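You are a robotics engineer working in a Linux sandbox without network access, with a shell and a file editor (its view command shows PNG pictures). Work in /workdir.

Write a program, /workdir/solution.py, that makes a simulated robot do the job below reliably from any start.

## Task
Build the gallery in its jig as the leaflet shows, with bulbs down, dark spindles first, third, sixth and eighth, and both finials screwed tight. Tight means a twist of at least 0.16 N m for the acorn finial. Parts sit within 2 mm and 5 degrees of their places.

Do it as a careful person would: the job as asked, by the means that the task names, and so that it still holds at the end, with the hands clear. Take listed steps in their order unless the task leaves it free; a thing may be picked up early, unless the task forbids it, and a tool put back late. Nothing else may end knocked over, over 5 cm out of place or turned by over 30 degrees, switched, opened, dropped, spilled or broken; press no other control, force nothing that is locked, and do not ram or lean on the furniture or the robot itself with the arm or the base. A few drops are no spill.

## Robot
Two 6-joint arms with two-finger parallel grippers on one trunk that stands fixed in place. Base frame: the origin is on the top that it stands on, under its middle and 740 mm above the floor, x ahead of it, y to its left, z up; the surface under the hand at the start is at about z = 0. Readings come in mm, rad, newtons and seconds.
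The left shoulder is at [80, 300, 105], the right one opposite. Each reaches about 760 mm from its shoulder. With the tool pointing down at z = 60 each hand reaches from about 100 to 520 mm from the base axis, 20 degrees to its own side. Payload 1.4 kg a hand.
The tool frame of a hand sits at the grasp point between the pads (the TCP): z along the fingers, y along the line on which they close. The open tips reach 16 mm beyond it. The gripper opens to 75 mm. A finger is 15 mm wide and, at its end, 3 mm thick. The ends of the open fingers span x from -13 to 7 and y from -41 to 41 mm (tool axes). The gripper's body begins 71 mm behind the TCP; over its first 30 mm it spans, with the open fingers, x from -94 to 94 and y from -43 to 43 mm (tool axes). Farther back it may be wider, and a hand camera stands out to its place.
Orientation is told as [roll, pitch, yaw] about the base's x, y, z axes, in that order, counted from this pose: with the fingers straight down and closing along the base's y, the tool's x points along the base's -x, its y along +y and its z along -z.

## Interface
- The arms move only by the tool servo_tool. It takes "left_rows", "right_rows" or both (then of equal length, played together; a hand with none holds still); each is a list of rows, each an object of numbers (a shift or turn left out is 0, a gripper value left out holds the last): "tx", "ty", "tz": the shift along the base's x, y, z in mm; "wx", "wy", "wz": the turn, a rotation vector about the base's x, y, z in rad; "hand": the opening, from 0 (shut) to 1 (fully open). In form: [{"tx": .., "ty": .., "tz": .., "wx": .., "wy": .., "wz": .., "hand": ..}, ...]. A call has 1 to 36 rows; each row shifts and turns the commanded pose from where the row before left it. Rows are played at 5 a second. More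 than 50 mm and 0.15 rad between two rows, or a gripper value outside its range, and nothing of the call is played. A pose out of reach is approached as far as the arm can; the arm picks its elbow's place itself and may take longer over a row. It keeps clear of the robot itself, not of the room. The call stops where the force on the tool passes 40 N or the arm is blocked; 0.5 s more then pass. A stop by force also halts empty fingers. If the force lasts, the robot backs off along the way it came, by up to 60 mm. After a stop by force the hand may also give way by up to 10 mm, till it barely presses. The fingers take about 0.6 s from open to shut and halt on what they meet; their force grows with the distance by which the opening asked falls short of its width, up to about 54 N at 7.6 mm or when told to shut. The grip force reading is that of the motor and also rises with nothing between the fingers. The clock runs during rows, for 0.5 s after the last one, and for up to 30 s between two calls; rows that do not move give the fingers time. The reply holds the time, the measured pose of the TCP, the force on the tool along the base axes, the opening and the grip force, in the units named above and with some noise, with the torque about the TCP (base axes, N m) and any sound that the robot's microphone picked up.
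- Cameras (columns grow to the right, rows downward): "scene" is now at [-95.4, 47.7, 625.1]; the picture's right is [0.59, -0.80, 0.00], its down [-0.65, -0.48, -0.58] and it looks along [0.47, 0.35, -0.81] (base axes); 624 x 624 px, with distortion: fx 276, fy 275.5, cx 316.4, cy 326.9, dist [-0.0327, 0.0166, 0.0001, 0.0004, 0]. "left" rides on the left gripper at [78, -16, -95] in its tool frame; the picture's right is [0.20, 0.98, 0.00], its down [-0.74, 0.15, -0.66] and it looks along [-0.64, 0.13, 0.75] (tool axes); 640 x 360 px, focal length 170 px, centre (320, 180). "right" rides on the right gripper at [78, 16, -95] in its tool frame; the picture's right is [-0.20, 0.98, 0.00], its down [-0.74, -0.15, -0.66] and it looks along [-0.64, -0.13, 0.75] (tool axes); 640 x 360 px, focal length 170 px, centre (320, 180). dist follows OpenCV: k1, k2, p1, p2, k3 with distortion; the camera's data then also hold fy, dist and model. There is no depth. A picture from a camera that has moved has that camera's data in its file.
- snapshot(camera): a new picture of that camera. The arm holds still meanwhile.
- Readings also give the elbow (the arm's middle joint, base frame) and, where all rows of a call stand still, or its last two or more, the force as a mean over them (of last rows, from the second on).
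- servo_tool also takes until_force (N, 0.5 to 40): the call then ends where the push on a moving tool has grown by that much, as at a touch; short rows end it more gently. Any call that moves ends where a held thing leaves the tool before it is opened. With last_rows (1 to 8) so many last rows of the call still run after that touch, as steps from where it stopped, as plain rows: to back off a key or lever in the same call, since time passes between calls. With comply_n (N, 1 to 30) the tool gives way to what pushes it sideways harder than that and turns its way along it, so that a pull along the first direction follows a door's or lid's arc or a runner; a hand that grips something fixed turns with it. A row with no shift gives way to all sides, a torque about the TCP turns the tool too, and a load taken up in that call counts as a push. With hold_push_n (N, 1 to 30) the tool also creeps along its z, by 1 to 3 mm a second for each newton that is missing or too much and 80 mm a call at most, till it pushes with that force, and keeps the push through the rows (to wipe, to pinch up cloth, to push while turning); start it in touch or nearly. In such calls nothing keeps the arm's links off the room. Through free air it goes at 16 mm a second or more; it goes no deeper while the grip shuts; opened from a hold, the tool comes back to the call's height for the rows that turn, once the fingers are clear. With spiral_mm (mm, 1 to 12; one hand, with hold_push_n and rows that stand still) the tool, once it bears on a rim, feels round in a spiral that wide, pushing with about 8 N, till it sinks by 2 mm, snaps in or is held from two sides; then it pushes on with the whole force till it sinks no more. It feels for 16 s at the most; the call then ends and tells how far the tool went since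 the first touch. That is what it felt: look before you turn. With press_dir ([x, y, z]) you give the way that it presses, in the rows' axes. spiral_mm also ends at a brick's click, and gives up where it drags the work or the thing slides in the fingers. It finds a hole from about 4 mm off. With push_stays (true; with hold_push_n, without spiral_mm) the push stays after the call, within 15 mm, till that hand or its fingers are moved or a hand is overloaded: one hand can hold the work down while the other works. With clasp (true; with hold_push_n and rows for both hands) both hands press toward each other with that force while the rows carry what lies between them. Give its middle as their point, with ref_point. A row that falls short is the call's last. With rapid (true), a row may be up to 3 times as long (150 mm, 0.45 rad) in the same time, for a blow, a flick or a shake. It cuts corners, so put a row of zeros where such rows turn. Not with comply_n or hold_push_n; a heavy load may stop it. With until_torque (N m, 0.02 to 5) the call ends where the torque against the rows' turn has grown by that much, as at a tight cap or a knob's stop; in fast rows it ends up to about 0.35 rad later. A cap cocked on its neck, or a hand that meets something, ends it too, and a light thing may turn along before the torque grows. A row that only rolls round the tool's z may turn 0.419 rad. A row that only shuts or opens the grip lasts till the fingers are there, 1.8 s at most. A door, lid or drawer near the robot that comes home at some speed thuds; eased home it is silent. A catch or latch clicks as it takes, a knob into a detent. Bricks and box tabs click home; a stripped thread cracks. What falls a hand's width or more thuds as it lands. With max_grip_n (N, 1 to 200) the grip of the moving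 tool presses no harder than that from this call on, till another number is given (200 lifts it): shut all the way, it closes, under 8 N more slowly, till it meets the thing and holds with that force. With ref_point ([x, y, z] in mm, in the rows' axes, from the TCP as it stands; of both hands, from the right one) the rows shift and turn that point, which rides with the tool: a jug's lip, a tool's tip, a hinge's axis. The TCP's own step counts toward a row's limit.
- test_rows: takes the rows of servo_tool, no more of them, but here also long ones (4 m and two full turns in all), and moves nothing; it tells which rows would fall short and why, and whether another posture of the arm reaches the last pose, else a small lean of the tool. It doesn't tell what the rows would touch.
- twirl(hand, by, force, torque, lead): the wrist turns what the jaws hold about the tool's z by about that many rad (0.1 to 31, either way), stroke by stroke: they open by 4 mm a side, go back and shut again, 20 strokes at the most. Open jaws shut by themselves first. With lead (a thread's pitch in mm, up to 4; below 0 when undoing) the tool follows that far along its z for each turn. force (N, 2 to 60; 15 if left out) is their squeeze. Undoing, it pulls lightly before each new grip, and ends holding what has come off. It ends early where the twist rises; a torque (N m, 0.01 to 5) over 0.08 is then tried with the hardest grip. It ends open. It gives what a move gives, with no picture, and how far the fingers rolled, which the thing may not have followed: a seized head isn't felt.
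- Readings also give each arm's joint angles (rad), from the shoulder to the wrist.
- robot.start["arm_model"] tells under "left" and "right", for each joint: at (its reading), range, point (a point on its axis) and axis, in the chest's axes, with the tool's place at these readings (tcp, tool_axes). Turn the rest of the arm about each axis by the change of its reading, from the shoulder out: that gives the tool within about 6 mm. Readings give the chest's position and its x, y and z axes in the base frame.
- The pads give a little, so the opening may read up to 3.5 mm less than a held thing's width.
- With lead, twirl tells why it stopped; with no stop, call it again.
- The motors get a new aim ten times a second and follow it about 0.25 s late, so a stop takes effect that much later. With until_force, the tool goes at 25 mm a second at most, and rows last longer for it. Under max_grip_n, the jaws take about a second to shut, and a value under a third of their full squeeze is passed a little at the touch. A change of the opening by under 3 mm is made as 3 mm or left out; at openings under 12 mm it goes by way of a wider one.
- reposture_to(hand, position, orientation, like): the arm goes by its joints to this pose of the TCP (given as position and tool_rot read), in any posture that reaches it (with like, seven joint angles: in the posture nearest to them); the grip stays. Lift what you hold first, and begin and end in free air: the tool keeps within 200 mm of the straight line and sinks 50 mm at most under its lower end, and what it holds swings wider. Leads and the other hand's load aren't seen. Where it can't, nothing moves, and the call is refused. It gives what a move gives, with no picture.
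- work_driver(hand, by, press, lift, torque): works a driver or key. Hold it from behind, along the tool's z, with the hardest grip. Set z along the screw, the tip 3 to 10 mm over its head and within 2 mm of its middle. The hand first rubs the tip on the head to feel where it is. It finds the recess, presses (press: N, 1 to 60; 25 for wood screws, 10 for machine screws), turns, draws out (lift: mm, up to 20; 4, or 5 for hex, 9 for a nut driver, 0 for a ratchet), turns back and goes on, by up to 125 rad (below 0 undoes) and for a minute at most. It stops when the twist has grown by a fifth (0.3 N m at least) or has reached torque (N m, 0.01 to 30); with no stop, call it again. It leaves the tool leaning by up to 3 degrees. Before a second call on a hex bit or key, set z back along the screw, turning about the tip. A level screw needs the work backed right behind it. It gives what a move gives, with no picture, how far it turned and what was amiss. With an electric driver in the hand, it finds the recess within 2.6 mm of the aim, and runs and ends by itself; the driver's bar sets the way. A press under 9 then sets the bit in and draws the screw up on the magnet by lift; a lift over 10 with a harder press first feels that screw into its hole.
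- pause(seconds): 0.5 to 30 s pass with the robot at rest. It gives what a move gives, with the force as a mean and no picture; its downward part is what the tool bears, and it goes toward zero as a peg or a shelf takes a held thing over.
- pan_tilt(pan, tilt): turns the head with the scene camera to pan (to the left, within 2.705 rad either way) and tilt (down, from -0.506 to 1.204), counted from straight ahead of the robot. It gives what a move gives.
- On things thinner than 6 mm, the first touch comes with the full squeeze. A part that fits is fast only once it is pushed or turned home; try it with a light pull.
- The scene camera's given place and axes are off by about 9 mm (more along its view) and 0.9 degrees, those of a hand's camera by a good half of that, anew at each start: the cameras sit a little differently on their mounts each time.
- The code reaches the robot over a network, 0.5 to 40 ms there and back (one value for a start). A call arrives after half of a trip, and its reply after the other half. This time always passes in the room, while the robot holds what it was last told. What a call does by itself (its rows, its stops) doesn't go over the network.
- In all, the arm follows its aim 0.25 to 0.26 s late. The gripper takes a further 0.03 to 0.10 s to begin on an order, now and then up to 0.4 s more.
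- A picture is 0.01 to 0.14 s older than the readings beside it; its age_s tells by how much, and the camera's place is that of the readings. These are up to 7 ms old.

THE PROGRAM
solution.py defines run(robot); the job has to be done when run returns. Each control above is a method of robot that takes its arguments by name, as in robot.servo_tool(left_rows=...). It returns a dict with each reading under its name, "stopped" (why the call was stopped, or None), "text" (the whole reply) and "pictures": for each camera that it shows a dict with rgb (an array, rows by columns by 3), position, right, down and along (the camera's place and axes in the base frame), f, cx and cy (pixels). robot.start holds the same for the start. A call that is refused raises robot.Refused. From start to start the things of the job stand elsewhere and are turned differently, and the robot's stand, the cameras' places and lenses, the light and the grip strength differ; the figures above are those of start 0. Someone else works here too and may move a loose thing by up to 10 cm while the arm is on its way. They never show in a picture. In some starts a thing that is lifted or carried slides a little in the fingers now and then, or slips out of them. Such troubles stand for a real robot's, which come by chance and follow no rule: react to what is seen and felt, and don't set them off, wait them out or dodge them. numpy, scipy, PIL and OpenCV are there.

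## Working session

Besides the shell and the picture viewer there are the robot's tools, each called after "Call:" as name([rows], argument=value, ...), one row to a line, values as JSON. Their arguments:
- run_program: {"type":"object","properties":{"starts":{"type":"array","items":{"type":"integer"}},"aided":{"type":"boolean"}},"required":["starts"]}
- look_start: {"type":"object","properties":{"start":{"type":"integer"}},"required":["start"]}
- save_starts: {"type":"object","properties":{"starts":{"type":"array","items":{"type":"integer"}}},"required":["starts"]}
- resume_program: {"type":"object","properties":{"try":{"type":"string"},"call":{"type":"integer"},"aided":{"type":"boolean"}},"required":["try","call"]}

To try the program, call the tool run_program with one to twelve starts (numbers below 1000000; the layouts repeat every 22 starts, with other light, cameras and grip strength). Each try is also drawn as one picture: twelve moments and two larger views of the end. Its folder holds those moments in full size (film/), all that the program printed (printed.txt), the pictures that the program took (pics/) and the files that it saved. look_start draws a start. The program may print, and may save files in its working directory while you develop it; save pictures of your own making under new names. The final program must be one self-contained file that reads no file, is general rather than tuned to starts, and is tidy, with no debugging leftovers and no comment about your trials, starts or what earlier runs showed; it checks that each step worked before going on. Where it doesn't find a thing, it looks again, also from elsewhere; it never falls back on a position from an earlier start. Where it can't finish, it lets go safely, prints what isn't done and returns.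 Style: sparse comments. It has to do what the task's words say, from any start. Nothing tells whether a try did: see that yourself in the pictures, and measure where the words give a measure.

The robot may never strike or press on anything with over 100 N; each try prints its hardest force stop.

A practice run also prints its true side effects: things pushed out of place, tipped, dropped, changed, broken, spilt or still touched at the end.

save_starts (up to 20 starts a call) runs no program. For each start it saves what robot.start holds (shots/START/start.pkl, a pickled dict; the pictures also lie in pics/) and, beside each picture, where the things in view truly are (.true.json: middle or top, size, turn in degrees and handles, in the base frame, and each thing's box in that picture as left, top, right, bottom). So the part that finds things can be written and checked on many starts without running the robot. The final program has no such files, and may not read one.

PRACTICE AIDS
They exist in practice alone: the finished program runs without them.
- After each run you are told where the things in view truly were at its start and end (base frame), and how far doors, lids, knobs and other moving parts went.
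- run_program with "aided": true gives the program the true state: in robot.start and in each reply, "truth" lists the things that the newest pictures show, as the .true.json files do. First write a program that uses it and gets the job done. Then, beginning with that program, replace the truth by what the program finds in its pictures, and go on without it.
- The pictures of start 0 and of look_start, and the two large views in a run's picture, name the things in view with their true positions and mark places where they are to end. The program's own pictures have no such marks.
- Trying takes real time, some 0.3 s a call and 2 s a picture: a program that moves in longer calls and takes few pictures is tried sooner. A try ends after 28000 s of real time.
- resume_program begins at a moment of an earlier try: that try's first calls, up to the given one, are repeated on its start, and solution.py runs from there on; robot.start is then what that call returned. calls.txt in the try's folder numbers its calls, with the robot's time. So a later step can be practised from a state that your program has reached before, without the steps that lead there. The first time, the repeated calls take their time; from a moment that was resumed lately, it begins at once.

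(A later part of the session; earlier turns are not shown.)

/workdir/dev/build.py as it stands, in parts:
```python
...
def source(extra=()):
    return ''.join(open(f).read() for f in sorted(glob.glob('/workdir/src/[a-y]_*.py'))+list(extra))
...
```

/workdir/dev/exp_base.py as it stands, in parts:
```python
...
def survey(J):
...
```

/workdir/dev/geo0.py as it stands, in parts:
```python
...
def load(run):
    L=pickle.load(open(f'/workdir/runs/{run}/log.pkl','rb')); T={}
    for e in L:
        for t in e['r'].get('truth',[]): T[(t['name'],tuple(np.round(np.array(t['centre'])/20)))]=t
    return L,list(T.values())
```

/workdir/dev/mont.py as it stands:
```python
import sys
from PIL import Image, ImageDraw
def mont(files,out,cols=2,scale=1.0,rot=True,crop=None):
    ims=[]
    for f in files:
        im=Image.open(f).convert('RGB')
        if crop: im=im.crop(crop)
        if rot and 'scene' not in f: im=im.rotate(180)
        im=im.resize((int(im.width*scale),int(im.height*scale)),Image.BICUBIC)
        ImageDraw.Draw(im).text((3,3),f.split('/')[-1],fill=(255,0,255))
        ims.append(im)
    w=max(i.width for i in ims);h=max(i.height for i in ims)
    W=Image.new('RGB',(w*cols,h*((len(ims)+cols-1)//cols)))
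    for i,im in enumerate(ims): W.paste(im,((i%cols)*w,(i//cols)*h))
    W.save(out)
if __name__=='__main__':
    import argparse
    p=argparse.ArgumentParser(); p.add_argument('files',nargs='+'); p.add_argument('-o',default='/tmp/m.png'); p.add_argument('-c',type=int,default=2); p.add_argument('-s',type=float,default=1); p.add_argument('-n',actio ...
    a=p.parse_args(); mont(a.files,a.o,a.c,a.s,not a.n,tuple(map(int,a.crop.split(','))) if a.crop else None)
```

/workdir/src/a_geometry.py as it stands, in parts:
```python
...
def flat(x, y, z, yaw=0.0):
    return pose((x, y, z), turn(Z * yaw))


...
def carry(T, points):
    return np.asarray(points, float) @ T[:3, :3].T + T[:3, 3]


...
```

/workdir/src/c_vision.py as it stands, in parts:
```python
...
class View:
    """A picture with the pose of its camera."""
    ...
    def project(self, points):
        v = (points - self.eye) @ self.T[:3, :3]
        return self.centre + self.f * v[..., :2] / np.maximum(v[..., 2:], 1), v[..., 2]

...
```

Call:
run_program(starts=[55,56,57,58,59,60,61,62,63,64,65], aided=true)

```text
start 55: the program ran to its end; ended at 38 s after 27 calls; force stops 0; side effects: none; picture: runs/023_start55/film.png
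truly, at the start (base frame, mm): gallery jig middle [355.0, 321.0, 18.0], turned 1.0 degrees; gallery foot rail middle [318.0, 516.0, 62.0], turned 0.0 degrees; gallery top rail middle [318.0, 591.0, 17.0], turned 0.0 degrees; end post middle [187.0, 736.0, 39.0], turned 29.0 degrees; end post middle [350.0, 642.0, 39.0], turned -174.0 degrees; dark spindle middle [239.0, 88.0, 51.0], turned -91.0 degrees; dark spindle middle [294.0, 87.0, 51.0], turned -91.0 degrees; dark spindle middle [349.0, 86.0, 51.0], turned -91.0 degrees; dark spindle middle [404.0, 85.0, 51.0], turned -91.0 degrees; pale spindle middle [238.0, 13.0, 51.0], turned -91.0 degrees; pale spindle middle [293.0, 12.0, 51.0], turned -91.0 degrees; pale spindle middle [348.0, 11.0, 51.0], turned -91.0 degrees; pale spindle middle [403.0, 10.0, 51.0], turned -91.0 degrees; acorn finial middle [381.0, 696.0, 25.0], turned -54.0 degrees; acorn finial middle [453.0, 648.0, 25.0], turned -85.0 degrees; gallery leaflet middle [630.0, 303.0, 133.0], turned -90.0 degrees
truly, at the end (base frame, mm): gallery jig middle [355.0, 321.0, 18.0], turned 1.0 degrees; gallery foot rail middle [318.0, 516.0, 62.0], turned 0.0 degrees; gallery top rail middle [318.0, 591.0, 17.0], turned 0.0 degrees; end post middle [187.0, 736.0, 39.0], turned 29.0 degrees; end post middle [350.0, 642.0, 39.0], turned -174.0 degrees; dark spindle middle [239.0, 88.0, 51.0], turned -91.0 degrees; dark spindle middle [294.0, 87.0, 51.0], turned -91.0 degrees; dark spindle middle [349.0, 86.0, 51.0], turned -91.0 degrees; dark spindle middle [404.0, 85.0, 51.0], turned -91.0 degrees; pale spindle middle [238.0, 13.0, 51.0], turned -91.0 degrees; pale spindle middle [293.0, 12.0, 51.0], turned -91.0 degrees; pale spindle middle [348.0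, 11.0, 51.0], turned -91.0 degrees; pale spindle middle [403.0, 10.0, 51.0], turned -91.0 degrees; acorn finial middle [381.0, 696.0, 25.0], turned -54.0 degrees; acorn finial middle [453.0, 648.0, 25.0], turned -85.0 degrees; vice jaw middle [133.0, -530.0, 210.0], slid to -0.0 (shut 0.0, open 80.0)
truly, parts that move: vice jaw slides from 0 (shut) to 80 (open) mm: -0 at the start, -0 to -0 on the way, -0 at the end
37.5

start 56: the program ran to its end; ended at 37 s after 27 calls; force stops 0; side effects: none; picture: runs/023_start56/film.png
truly, at the start (base frame, mm): gallery jig middle [332.0, 115.0, 18.0], turned 165.0 degrees; gallery foot rail middle [318.0, 340.0, 62.0], turned -2.0 degrees; gallery top rail middle [321.0, 415.0, 17.0], turned -2.0 degrees; end post middle [249.0, 571.0, 39.0], turned 53.0 degrees; end post middle [330.0, 553.0, 39.0], turned 100.0 degrees; dark spindle middle [232.0, -139.0, 51.0], turned -90.0 degrees; dark spindle middle [287.0, -139.0, 51.0], turned -90.0 degrees; dark spindle middle [342.0, -139.0, 51.0], turned -90.0 degrees; dark spindle middle [397.0, -140.0, 51.0], turned -90.0 degrees; pale spindle middle [232.0, -214.0, 51.0], turned -90.0 degrees; pale spindle middle [287.0, -214.0, 51.0], turned -90.0 degrees; pale spindle middle [342.0, -214.0, 51.0], turned -90.0 degrees; pale spindle middle [397.0, -215.0, 51.0], turned -90.0 degrees; acorn finial middle [401.0, 538.0, 25.0], turned -28.0 degrees; acorn finial middle [484.0, 482.0, 25.0], turned 90.0 degrees; right gallery parts board middle [332.0, -214.0, 11.0], turned -90.0 degrees
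truly, at the end (base frame, mm): gallery jig middle [332.0, 115.0, 18.0], turned 165.0 degrees; gallery foot rail middle [318.0, 340.0, 62.0], turned -2.0 degrees; gallery top rail middle [321.0, 415.0, 17.0], turned -2.0 degrees; end post middle [249.0, 571.0, 39.0], turned 53.0 degrees; end post middle [330.0, 553.0, 39.0], turned 100.0 degrees; dark spindle middle [232.0, -139.0, 51.0], turned -90.0 degrees; dark spindle middle [287.0, -139.0, 51.0], turned -90.0 degrees; dark spindle middle [342.0, -139.0, 51.0], turned -90.0 degrees; dark spindle middle [397.0, -140.0, 51.0], turned -90.0 degrees; pale spindle middle [232.0, -214.0, 51.0], turned -90.0 degrees; pale spindle middle [287.0, -214.0, 51.0], turned -90.0 degrees; pale spindle middle [342.0, -214.0, 51.0], turned -90.0 degrees; pale spindle middle [397.0, -215.0, 51.0], turned -90.0 degrees; acorn finial middle [401.0, 538.0, 25.0], turned -28.0 degrees; acorn finial middle [484.0, 482.0, 25.0], turned 90.0 degrees; right gallery parts board middle [332.0, -214.0, 11.0], turned -90.0 degrees
37.3

start 57: the program ran to its end; ended at 37 s after 27 calls; force stops 0; side effects: none; picture: runs/023_start57/film.png
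truly, at the start (base frame, mm): gallery jig middle [335.0, 330.0, 18.0], turned -90.0 degrees; gallery foot rail middle [335.0, 550.0, 62.0], turned 0.0 degrees; gallery top rail middle [384.0, 638.0, 17.0], turned 177.0 degrees; end post middle [245.0, 750.0, 39.0], turned 179.0 degrees; end post middle [347.0, 697.0, 39.0], turned -173.0 degrees; dark spindle middle [235.0, 90.0, 51.0], turned -90.0 degrees; dark spindle middle [290.0, 90.0, 51.0], turned -90.0 degrees; dark spindle middle [345.0, 90.0, 51.0], turned -90.0 degrees; dark spindle middle [400.0, 90.0, 51.0], turned -90.0 degrees; pale spindle middle [235.0, 15.0, 51.0], turned -90.0 degrees; pale spindle middle [290.0, 15.0, 51.0], turned -90.0 degrees; pale spindle middle [345.0, 15.0, 51.0], turned -90.0 degrees; pale spindle middle [400.0, 15.0, 51.0], turned -90.0 degrees; acorn finial middle [439.0, 734.0, 25.0], turned 87.0 degrees; acorn finial middle [490.0, 764.0, 25.0], turned 111.0 degrees; gallery leaflet middle [625.0, 330.0, 133.0], turned -90.0 degrees
truly, at the end (base frame, mm): gallery jig middle [335.0, 330.0, 18.0], turned -90.0 degrees; gallery foot rail middle [335.0, 550.0, 62.0], turned 0.0 degrees; gallery top rail middle [384.0, 638.0, 17.0], turned 177.0 degrees; end post middle [245.0, 750.0, 39.0], turned 179.0 degrees; end post middle [347.0, 697.0, 39.0], turned -173.0 degrees; dark spindle middle [235.0, 90.0, 51.0], turned -90.0 degrees; dark spindle middle [290.0, 90.0, 51.0], turned -90.0 degrees; dark spindle middle [345.0, 90.0, 51.0], turned -90.0 degrees; dark spindle middle [400.0, 90.0, 51.0], turned -90.0 degrees; pale spindle middle [235.0, 15.0, 51.0], turned -90.0 degrees; pale spindle middle [290.0, 15.0, 51.0], turned -90.0 degrees; pale spindle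 middle [345.0, 15.0, 51.0], turned -90.0 degrees; pale spindle middle [400.0, 15.0, 51.0], turned -90.0 degrees; acorn finial middle [439.0, 734.0, 25.0], turned 87.0 degrees; acorn finial middle [490.0, 764.0, 25.0], turned 111.0 degrees; vice jaw middle [133.0, -530.0, 210.0], slid to -0.0 (shut 0.0, open 80.0)
truly, parts that move: vice jaw slides from 0 (shut) to 80 (open) mm: -0 at the start, -0 to -0 on the way, -0 at the end
37.0

start 58: the program ran to its end; ended at 37 s after 27 calls; force stops 0; side effects: none; picture: runs/023_start58/film.png
truly, at the start (base frame, mm): gallery jig middle [335.0, 330.0, 18.0], turned -90.0 degrees; gallery foot rail middle [335.0, 550.0, 62.0], turned 0.0 degrees; gallery top rail middle [335.0, 625.0, 17.0], turned 0.0 degrees; end post middle [174.0, 711.0, 39.0], turned 82.0 degrees; end post middle [491.0, 787.0, 39.0], turned -168.0 degrees; dark spindle middle [235.0, 90.0, 51.0], turned -90.0 degrees; dark spindle middle [290.0, 90.0, 51.0], turned -90.0 degrees; dark spindle middle [345.0, 90.0, 51.0], turned -90.0 degrees; dark spindle middle [400.0, 90.0, 51.0], turned -90.0 degrees; pale spindle middle [235.0, 15.0, 51.0], turned -90.0 degrees; pale spindle middle [290.0, 15.0, 51.0], turned -90.0 degrees; pale spindle middle [345.0, 15.0, 51.0], turned -90.0 degrees; pale spindle middle [400.0, 15.0, 51.0], turned -90.0 degrees; acorn finial middle [396.0, 764.0, 25.0], turned 38.0 degrees; acorn finial middle [490.0, 724.0, 25.0], turned 14.0 degrees; gallery leaflet middle [630.0, 370.0, 133.0], turned -89.0 degrees
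truly, at the end (base frame, mm): gallery jig middle [335.0, 330.0, 18.0], turned -90.0 degrees; gallery foot rail middle [335.0, 550.0, 62.0], turned 0.0 degrees; gallery top rail middle [335.0, 625.0, 17.0], turned 0.0 degrees; end post middle [491.0, 787.0, 39.0], turned -168.0 degrees; dark spindle middle [235.0, 90.0, 51.0], turned -90.0 degrees; dark spindle middle [290.0, 90.0, 51.0], turned -90.0 degrees; dark spindle middle [345.0, 90.0, 51.0], turned -90.0 degrees; dark spindle middle [400.0, 90.0, 51.0], turned -90.0 degrees; pale spindle middle [235.0, 15.0, 51.0], turned -90.0 degrees; pale spindle middle [290.0, 15.0, 51.0], turned -90.0 degrees; pale spindle middle [345.0, 15.0, 51.0], turned -90.0 degrees; pale spindle middle [400.0, 15.0, 51.0], turned -90.0 degrees; acorn finial middle [490.0, 724.0, 25.0], turned 14.0 degrees; vice jaw middle [133.0, -530.0, 210.0], slid to -0.0 (shut 0.0, open 80.0); left gallery parts board middle [335.0, 645.0, 5.0], turned -90.0 degrees
truly, parts that move: vice jaw slides from 0 (shut) to 80 (open) mm: -0 at the start, -0 to -0 on the way, -0 at the end
36.6

start 59: the program ran to its end; ended at 37 s after 27 calls; force stops 0; side effects: none; picture: runs/023_start59/film.png
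truly, at the start (base frame, mm): gallery jig middle [235.0, 330.0, 18.0], turned -90.0 degrees; gallery foot rail middle [235.0, 550.0, 62.0], turned 0.0 degrees; gallery top rail middle [235.0, 625.0, 17.0], turned 0.0 degrees; end post middle [108.0, 757.0, 39.0], turned -57.0 degrees; end post middle [255.0, 779.0, 39.0], turned 115.0 degrees; dark spindle middle [135.0, 90.0, 51.0], turned -90.0 degrees; dark spindle middle [190.0, 90.0, 51.0], turned -90.0 degrees; dark spindle middle [245.0, 90.0, 51.0], turned -90.0 degrees; dark spindle middle [300.0, 90.0, 51.0], turned -90.0 degrees; pale spindle middle [135.0, 15.0, 51.0], turned -90.0 degrees; pale spindle middle [190.0, 15.0, 51.0], turned -90.0 degrees; pale spindle middle [245.0, 15.0, 51.0], turned -90.0 degrees; pale spindle middle [300.0, 15.0, 51.0], turned -90.0 degrees; acorn finial middle [321.0, 753.0, 25.0], turned 107.0 degrees; acorn finial middle [351.0, 672.0, 25.0], turned -36.0 degrees; gallery leaflet middle [522.0, 406.0, 133.0], turned -93.0 degrees
truly, at the end (base frame, mm): gallery jig middle [235.0, 330.0, 18.0], turned -90.0 degrees; gallery foot rail middle [235.0, 550.0, 62.0], turned 0.0 degrees; gallery top rail middle [235.0, 625.0, 17.0], turned 0.0 degrees; end post middle [108.0, 757.0, 39.0], turned -57.0 degrees; dark spindle middle [135.0, 90.0, 51.0], turned -90.0 degrees; dark spindle middle [190.0, 90.0, 51.0], turned -90.0 degrees; dark spindle middle [245.0, 90.0, 51.0], turned -90.0 degrees; dark spindle middle [300.0, 90.0, 51.0], turned -90.0 degrees; pale spindle middle [135.0, 15.0, 51.0], turned -90.0 degrees; pale spindle middle [190.0, 15.0, 51.0], turned -90.0 degrees; pale spindle middle [245.0, 15.0, 51.0], turned -90.0 degrees; pale spindle middle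 [300.0, 15.0, 51.0], turned -90.0 degrees; acorn finial middle [321.0, 753.0, 25.0], turned 107.0 degrees; acorn finial middle [351.0, 672.0, 25.0], turned -36.0 degrees; left gallery parts board middle [235.0, 645.0, 5.0], turned -90.0 degrees
37.3

start 60: the program ran to its end; ended at 36 s after 27 calls; force stops 0; side effects: none; picture: runs/023_start60/film.png
truly, at the start (base frame, mm): gallery jig middle [235.0, 330.0, 18.0], turned -90.0 degrees; gallery foot rail middle [235.0, 550.0, 62.0], turned 0.0 degrees; gallery top rail middle [235.0, 625.0, 17.0], turned 0.0 degrees; end post middle [144.0, 730.0, 39.0], turned 103.0 degrees; end post middle [268.0, 759.0, 39.0], turned 178.0 degrees; dark spindle middle [138.0, 88.0, 51.0], turned -91.0 degrees; dark spindle middle [193.0, 87.0, 51.0], turned -91.0 degrees; dark spindle middle [248.0, 86.0, 51.0], turned -91.0 degrees; dark spindle middle [303.0, 85.0, 51.0], turned -91.0 degrees; pale spindle middle [137.0, 13.0, 51.0], turned -91.0 degrees; pale spindle middle [192.0, 12.0, 51.0], turned -91.0 degrees; pale spindle middle [247.0, 11.0, 51.0], turned -91.0 degrees; pale spindle middle [302.0, 10.0, 51.0], turned -91.0 degrees; acorn finial middle [414.0, 761.0, 20.0], turned -112.0 degrees; acorn finial middle [342.0, 682.0, 25.0], turned 50.0 degrees; gallery leaflet middle [531.0, 260.0, 133.0], turned -90.0 degrees
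truly, at the end (base frame, mm): gallery jig middle [235.0, 330.0, 18.0], turned -90.0 degrees; gallery foot rail middle [235.0, 550.0, 62.0], turned 0.0 degrees; gallery top rail middle [235.0, 625.0, 17.0], turned 0.0 degrees; end post middle [144.0, 730.0, 39.0], turned 103.0 degrees; dark spindle middle [138.0, 88.0, 51.0], turned -91.0 degrees; dark spindle middle [193.0, 87.0, 51.0], turned -91.0 degrees; dark spindle middle [248.0, 86.0, 51.0], turned -91.0 degrees; dark spindle middle [303.0, 85.0, 51.0], turned -91.0 degrees; pale spindle middle [137.0, 13.0, 51.0], turned -91.0 degrees; pale spindle middle [192.0, 12.0, 51.0], turned -91.0 degrees; pale spindle middle [247.0, 11.0, 51.0], turned -91.0 degrees; pale spindle middle [302.0, 10.0, 51.0], turned -91.0 degrees; acorn finial middle [414.0, 761.0, 20.0], turned -112.0 degrees; acorn finial middle [342.0, 682.0, 25.0], turned 50.0 degrees; left gallery parts board middle [235.0, 645.0, 5.0], turned -90.0 degrees
36.3

start 61: the program ran to its end; ended at 36 s after 27 calls; force stops 0; side effects: none; picture: runs/023_start61/film.png
truly, at the start (base frame, mm): gallery jig middle [404.0, 97.0, 18.0], turned -1.0 degrees; gallery foot rail middle [353.0, 299.0, 62.0], turned 1.0 degrees; gallery top rail middle [417.0, 538.0, 17.0], turned -172.0 degrees; end post middle [210.0, 523.0, 39.0], turned -174.0 degrees; end post middle [417.0, 373.0, 39.0], turned 31.0 degrees; dark spindle middle [284.0, -167.0, 51.0], turned -87.0 degrees; dark spindle middle [339.0, -164.0, 51.0], turned -87.0 degrees; dark spindle middle [394.0, -162.0, 51.0], turned -87.0 degrees; dark spindle middle [449.0, -159.0, 51.0], turned -87.0 degrees; pale spindle middle [288.0, -242.0, 51.0], turned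 -87.0 degrees; pale spindle middle [343.0, -239.0, 51.0], turned -87.0 degrees; pale spindle middle [398.0, -237.0, 51.0], turned -87.0 degrees; pale spindle middle [453.0, -234.0, 51.0], turned -87.0 degrees; acorn finial middle [463.0, 355.0, 25.0], turned 93.0 degrees; acorn finial middle [496.0, 425.0, 25.0], turned 160.0 degrees; right gallery parts board middle [388.0, -237.0, 11.0], turned -87.0 degrees
truly, at the end (base frame, mm): gallery jig middle [404.0, 97.0, 18.0], turned -1.0 degrees; gallery foot rail middle [353.0, 299.0, 62.0], turned 1.0 degrees; gallery top rail middle [417.0, 538.0, 17.0], turned -172.0 degrees; end post middle [210.0, 523.0, 39.0], turned -174.0 degrees; end post middle [417.0, 373.0, 39.0], turned 31.0 degrees; dark spindle middle [284.0, -167.0, 51.0], turned -87.0 degrees; dark spindle middle [339.0, -164.0, 51.0], turned -87.0 degrees; dark spindle middle [394.0, -162.0, 51.0], turned -87.0 degrees; dark spindle middle [449.0, -159.0, 51.0], turned -87.0 degrees; pale spindle middle [288.0, -242.0, 51.0], turned -87.0 degrees; pale spindle middle [343.0, -239.0, 51.0], turned -87.0 degrees; pale spindle middle [398.0, -237.0, 51.0], turned -87.0 degrees; pale spindle middle [453.0, -234.0, 51.0], turned -87.0 degrees; acorn finial middle [463.0, 355.0, 25.0], turned 93.0 degrees; acorn finial middle [496.0, 425.0, 25.0], turned 160.0 degrees; right gallery parts board middle [388.0, -237.0, 11.0], turned -87.0 degrees
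36.4

start 62: the program ran to its end; ended at 37 s after 27 calls; force stops 0; side effects: none; picture: runs/023_start62/film.png
truly, at the start (base frame, mm): gallery jig middle [235.0, 330.0, 18.0], turned -90.0 degrees; gallery foot rail middle [235.0, 550.0, 62.0], turned 0.0 degrees; gallery top rail middle [282.0, 747.0, 17.0], turned -91.0 degrees; end post middle [117.0, 659.0, 39.0], turned 43.0 degrees; end post middle [432.0, 603.0, 11.0], turned 84.0 degrees; dark spindle middle [130.0, 75.0, 51.0], turned -87.0 degrees; dark spindle middle [185.0, 78.0, 51.0], turned -87.0 degrees; dark spindle middle [240.0, 81.0, 51.0], turned -87.0 degrees; dark spindle middle [295.0, 84.0, 51.0], turned -87.0 degrees; pale spindle middle [134.0, 0.0, 51.0], turned -87.0 degrees; pale spindle middle [189.0, 3.0, 51.0], turned -87.0 degrees; pale spindle middle [244.0, 6.0, 51.0], turned -87.0 degrees; pale spindle middle [299.0, 9.0, 51.0], turned -87.0 degrees; acorn finial middle [370.0, 713.0, 25.0], turned 120.0 degrees; acorn finial middle [359.0, 771.0, 25.0], turned 45.0 degrees; gallery leaflet middle [522.0, 330.0, 133.0], turned -90.0 degrees
truly, at the end (base frame, mm): gallery jig middle [235.0, 330.0, 18.0], turned -90.0 degrees; gallery foot rail middle [235.0, 550.0, 62.0], turned 0.0 degrees; gallery top rail middle [282.0, 747.0, 17.0], turned -91.0 degrees; end post middle [117.0, 659.0, 39.0], turned 43.0 degrees; end post middle [432.0, 603.0, 11.0], turned 84.0 degrees; dark spindle middle [130.0, 75.0, 51.0], turned -87.0 degrees; dark spindle middle [185.0, 78.0, 51.0], turned -87.0 degrees; dark spindle middle [240.0, 81.0, 51.0], turned -87.0 degrees; dark spindle middle [295.0, 84.0, 51.0], turned -87.0 degrees; pale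 spindle middle [134.0, 0.0, 51.0], turned -87.0 degrees; pale spindle middle [189.0, 3.0, 51.0], turned -87.0 degrees; pale spindle middle [244.0, 6.0, 51.0], turned -87.0 degrees; pale spindle middle [299.0, 9.0, 51.0], turned -87.0 degrees; acorn finial middle [370.0, 713.0, 25.0], turned 120.0 degrees; left gallery parts board middle [235.0, 645.0, 5.0], turned -90.0 degrees
36.5

start 63: the program ran to its end; ended at 37 s after 27 calls; force stops 0; side effects: none; picture: runs/023_start63/film.png
truly, at the start (base frame, mm): gallery jig middle [235.0, 330.0, 18.0], turned -90.0 degrees; gallery foot rail middle [235.0, 550.0, 62.0], turned 0.0 degrees; gallery top rail middle [235.0, 625.0, 17.0], turned 0.0 degrees; end post middle [139.0, 788.0, 39.0], turned -108.0 degrees; end post middle [478.0, 666.0, 30.0], turned -27.0 degrees; dark spindle middle [135.0, 90.0, 51.0], turned -90.0 degrees; dark spindle middle [190.0, 90.0, 51.0], turned -90.0 degrees; dark spindle middle [245.0, 90.0, 51.0], turned -90.0 degrees; dark spindle middle [300.0, 90.0, 51.0], turned -90.0 degrees; pale spindle middle [135.0, 15.0, 51.0], turned -90.0 degrees; pale spindle middle [190.0, 15.0, 51.0], turned -90.0 degrees; pale spindle middle [245.0, 15.0, 51.0], turned -90.0 degrees; pale spindle middle [300.0, 15.0, 51.0], turned -90.0 degrees; acorn finial middle [352.0, 691.0, 25.0], turned -177.0 degrees; acorn finial middle [381.0, 745.0, 25.0], turned 27.0 degrees; gallery leaflet middle [517.0, 387.0, 133.0], turned -91.0 degrees
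truly, at the end (base frame, mm): gallery jig middle [235.0, 330.0, 18.0], turned -90.0 degrees; gallery foot rail middle [235.0, 550.0, 62.0], turned 0.0 degrees; gallery top rail middle [235.0, 625.0, 17.0], turned 0.0 degrees; end post middle [139.0, 788.0, 39.0], turned -108.0 degrees; end post middle [478.0, 666.0, 30.0], turned -27.0 degrees; dark spindle middle [135.0, 90.0, 51.0], turned -90.0 degrees; dark spindle middle [190.0, 90.0, 51.0], turned -90.0 degrees; dark spindle middle [245.0, 90.0, 51.0], turned -90.0 degrees; dark spindle middle [300.0, 90.0, 51.0], turned -90.0 degrees; pale spindle middle [135.0, 15.0, 51.0], turned -90.0 degrees; pale spindle middle [190.0, 15.0, 51.0], turned -90.0 degrees; pale spindle middle [245.0, 15.0, 51.0], turned -90.0 degrees; pale spindle middle [300.0, 15.0, 51.0], turned -90.0 degrees; acorn finial middle [352.0, 691.0, 25.0], turned -177.0 degrees; acorn finial middle [381.0, 745.0, 25.0], turned 27.0 degrees; left gallery parts board middle [235.0, 645.0, 5.0], turned -90.0 degrees
36.9

start 64: the program ran to its end; ended at 37 s after 27 calls; force stops 0; side effects: none; picture: runs/023_start64/film.png
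truly, at the start (base frame, mm): gallery jig middle [235.0, 330.0, 18.0], turned -90.0 degrees; gallery foot rail middle [235.0, 550.0, 62.0], turned 0.0 degrees; gallery top rail middle [235.0, 625.0, 17.0], turned 0.0 degrees; end post middle [24.0, 743.0, 30.0], turned -114.0 degrees; end post middle [271.0, 775.0, 39.0], turned 160.0 degrees; dark spindle middle [130.0, 79.0, 51.0], turned -88.0 degrees; dark spindle middle [185.0, 81.0, 51.0], turned -88.0 degrees; dark spindle middle [240.0, 82.0, 51.0], turned -88.0 degrees; dark spindle middle [295.0, 84.0, 51.0], turned -88.0 degrees; pale spindle middle [132.0, 4.0, 51.0], turned -88.0 degrees; pale spindle middle [187.0, 6.0, 51.0], turned -88.0 degrees; pale spindle middle [242.0, 7.0, 51.0], turned -88.0 degrees; pale spindle middle [297.0, 9.0, 51.0], turned -88.0 degrees; acorn finial middle [391.0, 812.0, 14.0], turned 0.0 degrees; acorn finial middle [392.0, 724.0, 25.0], turned -143.0 degrees; gallery leaflet middle [524.0, 251.0, 133.0], turned -91.0 degrees
truly, at the end (base frame, mm): gallery jig middle [235.0, 330.0, 18.0], turned -90.0 degrees; gallery foot rail middle [235.0, 550.0, 62.0], turned 0.0 degrees; gallery top rail middle [235.0, 625.0, 17.0], turned 0.0 degrees; end post middle [24.0, 743.0, 30.0], turned -114.0 degrees; dark spindle middle [130.0, 79.0, 51.0], turned -88.0 degrees; dark spindle middle [185.0, 81.0, 51.0], turned -88.0 degrees; dark spindle middle [240.0, 82.0, 51.0], turned -88.0 degrees; dark spindle middle [295.0, 84.0, 51.0], turned -88.0 degrees; pale spindle middle [132.0, 4.0, 51.0], turned -88.0 degrees; pale spindle middle [187.0, 6.0, 51.0], turned -88.0 degrees; pale spindle middle [242.0, 7.0, 51.0], turned -88.0 degrees; pale spindle middle [297.0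, 9.0, 51.0], turned -88.0 degrees; left gallery parts board middle [235.0, 645.0, 5.0], turned -90.0 degrees
37.1

start 65: the program ran to its end; ended at 36 s after 27 calls; force stops 0; side effects: none; picture: runs/023_start65/film.png
truly, at the start (base frame, mm): gallery jig middle [335.0, 330.0, 18.0], turned -90.0 degrees; gallery foot rail middle [335.0, 550.0, 62.0], turned 0.0 degrees; gallery top rail middle [335.0, 625.0, 17.0], turned 0.0 degrees; end post middle [203.0, 697.0, 39.0], turned 126.0 degrees; end post middle [355.0, 776.0, 39.0], turned 34.0 degrees; dark spindle middle [234.0, 89.0, 51.0], turned -91.0 degrees; dark spindle middle [289.0, 88.0, 51.0], turned -91.0 degrees; dark spindle middle [344.0, 88.0, 51.0], turned -91.0 degrees; dark spindle middle [399.0, 87.0, 51.0], turned -91.0 degrees; pale spindle middle [234.0, 14.0, 51.0], turned -91.0 degrees; pale spindle middle [289.0, 13.0, 51.0], turned -91.0 degrees; pale spindle middle [344.0, 13.0, 51.0], turned -91.0 degrees; pale spindle middle [399.0, 12.0, 51.0], turned -91.0 degrees; acorn finial middle [411.0, 686.0, 25.0], turned -107.0 degrees; acorn finial middle [452.0, 782.0, 25.0], turned -101.0 degrees; gallery leaflet middle [625.0, 342.0, 133.0], turned -88.0 degrees
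truly, at the end (base frame, mm): gallery jig middle [335.0, 330.0, 18.0], turned -90.0 degrees; gallery foot rail middle [335.0, 550.0, 62.0], turned 0.0 degrees; gallery top rail middle [335.0, 625.0, 17.0], turned 0.0 degrees; end post middle [203.0, 697.0, 39.0], turned 126.0 degrees; dark spindle middle [234.0, 89.0, 51.0], turned -91.0 degrees; dark spindle middle [289.0, 88.0, 51.0], turned -91.0 degrees; dark spindle middle [344.0, 88.0, 51.0], turned -91.0 degrees; dark spindle middle [399.0, 87.0, 51.0], turned -91.0 degrees; pale spindle middle [234.0, 14.0, 51.0], turned -91.0 degrees; pale spindle middle [289.0, 13.0, 51.0], turned -91.0 degrees; pale spindle middle [344.0, 13.0, 51.0], turned -91.0 degrees; pale spindle middle [399.0, 12.0, 51.0], turned -91.0 degrees; acorn finial middle [411.0, 686.0, 25.0], turned -107.0 degrees; acorn finial middle [452.0, 782.0, 25.0], turned -101.0 degrees; vice jaw middle [133.0, -530.0, 210.0], slid to -0.0 (shut 0.0, open 80.0); left gallery parts board middle [335.0, 645.0, 5.0], turned -90.0 degrees
truly, parts that move: vice jaw slides from 0 (shut) to 80 (open) mm: -0 at the start, -0 to -0 on the way, -0 at the end
36.2
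```

```bash
cd /workdir; python dev/mont.py -s 0.9 -c 3 $(ls runs/022_start46/pics/*{left,right}.png | grep -v 000_ | sort) -o /tmp/m.png
```

```text
(no output)
```

View /tmp/m.png

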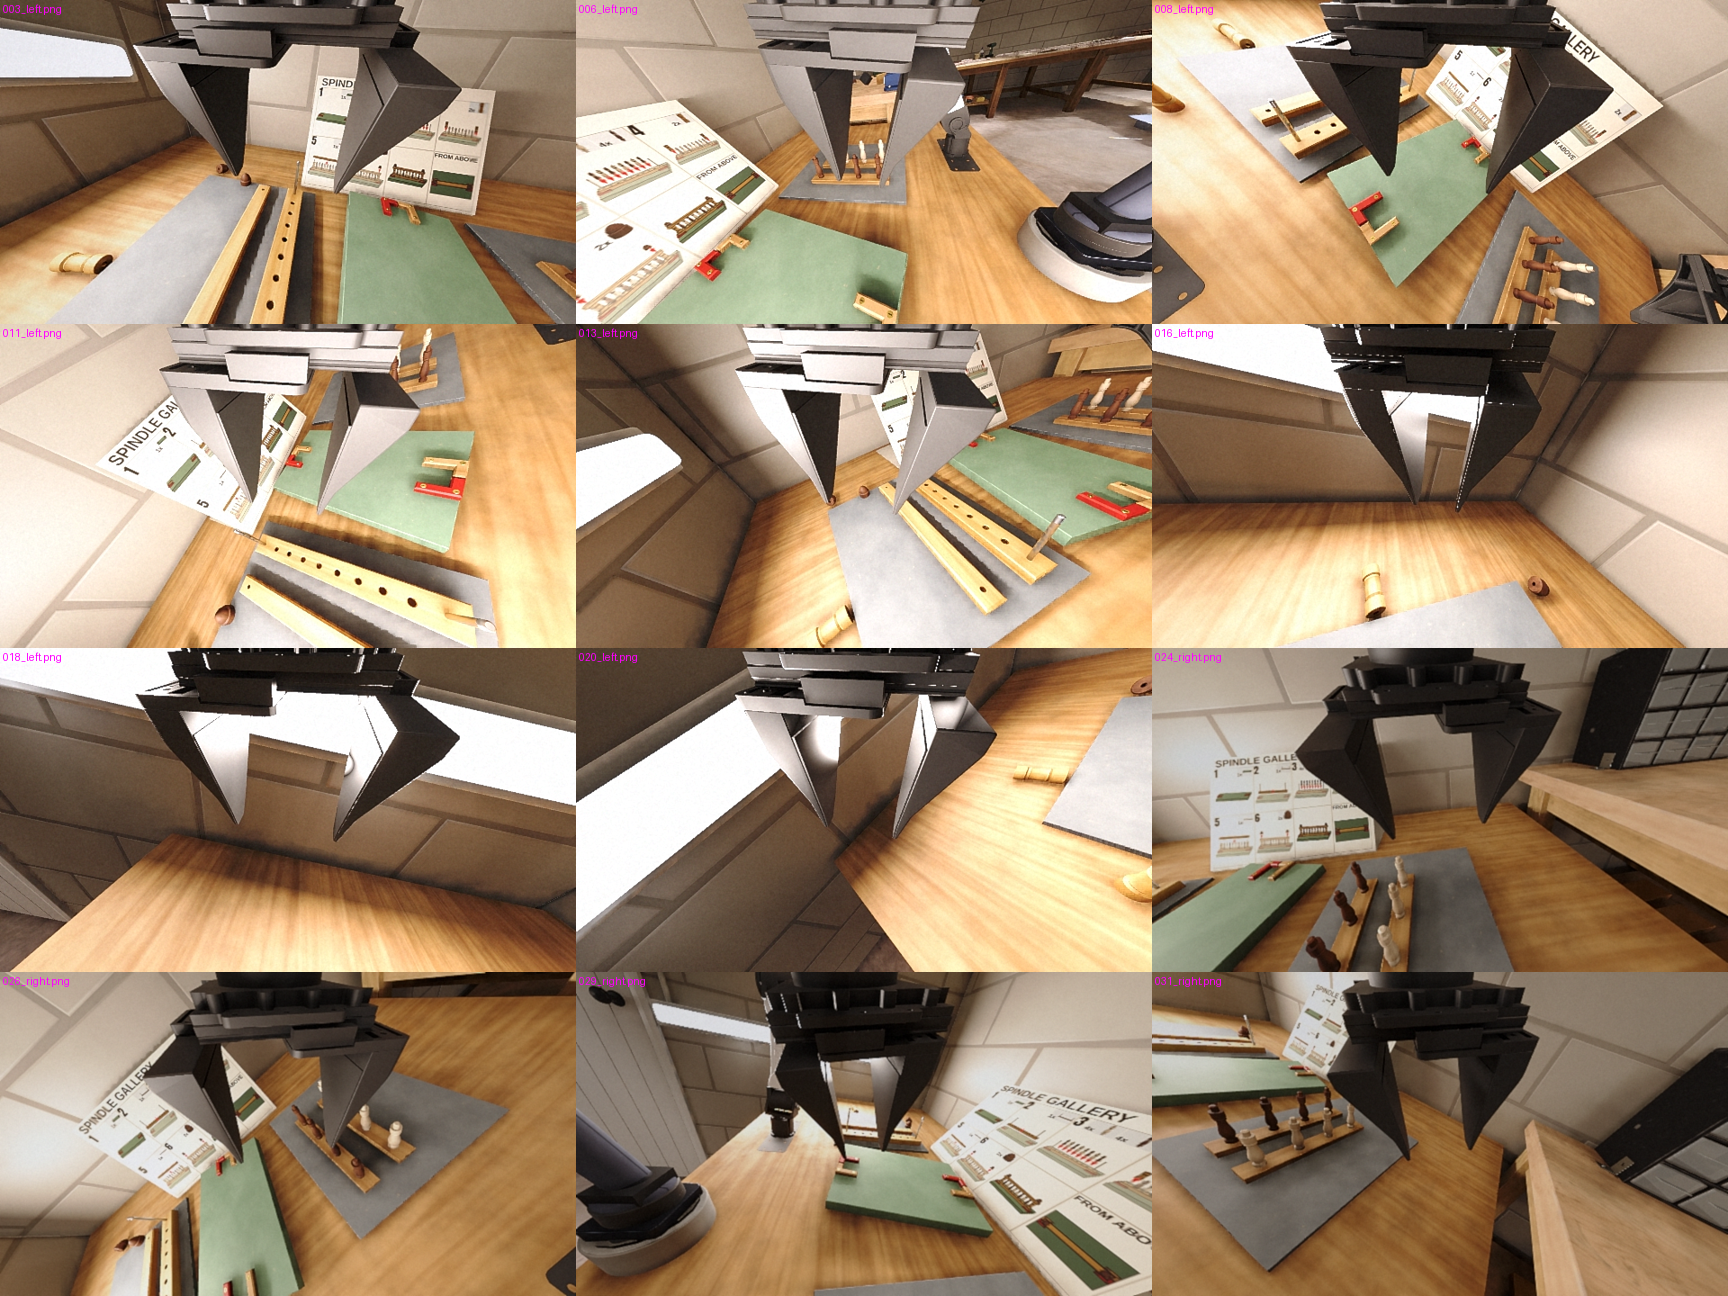

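```bash
cd /workdir && cat > dev/leaf.py <<'EOF'
import sys; sys.path.insert(0,'/workdir/dev'); import build,pickle
exec(build.source(['/workdir/dev/devlib.py'])); out=[]
for r,c in (('022_start49',(532,303)),('023_start59',(522,406)),('022_start52',(631,286))):
    d=pickle.load(open(f'runs/{r}/survey.pkl','rb')); v=View(d['scene']); t=[t for t in d['truths'][0] if 'leaflet' in t['name']][0]
    T=flat(*c,0,np.radians(t['yaw'])); im=cv2.resize(v.rgb,None,fx=2,fy=2,interpolation=cv2.INTER_CUBIC)
    for yt,col in((96,(255,0,255)),(50,(0,255,255)),(0,(0,0,255))):
        P=v.project(carry(T,[(-210,-96,0),(210,-96,0),(210,yt,265),(-210,yt,265)]))[0]*2+.5
        cv2.polylines(im,[P.round().astype(np.int32)],True,col,1)
    out.append(im[200:900,450:1100])
cv2.imwrite('/tmp/m.png',np.hstack(out)[...,::-1])
EOF
python dev/leaf.py
```

```text
(no output)
```

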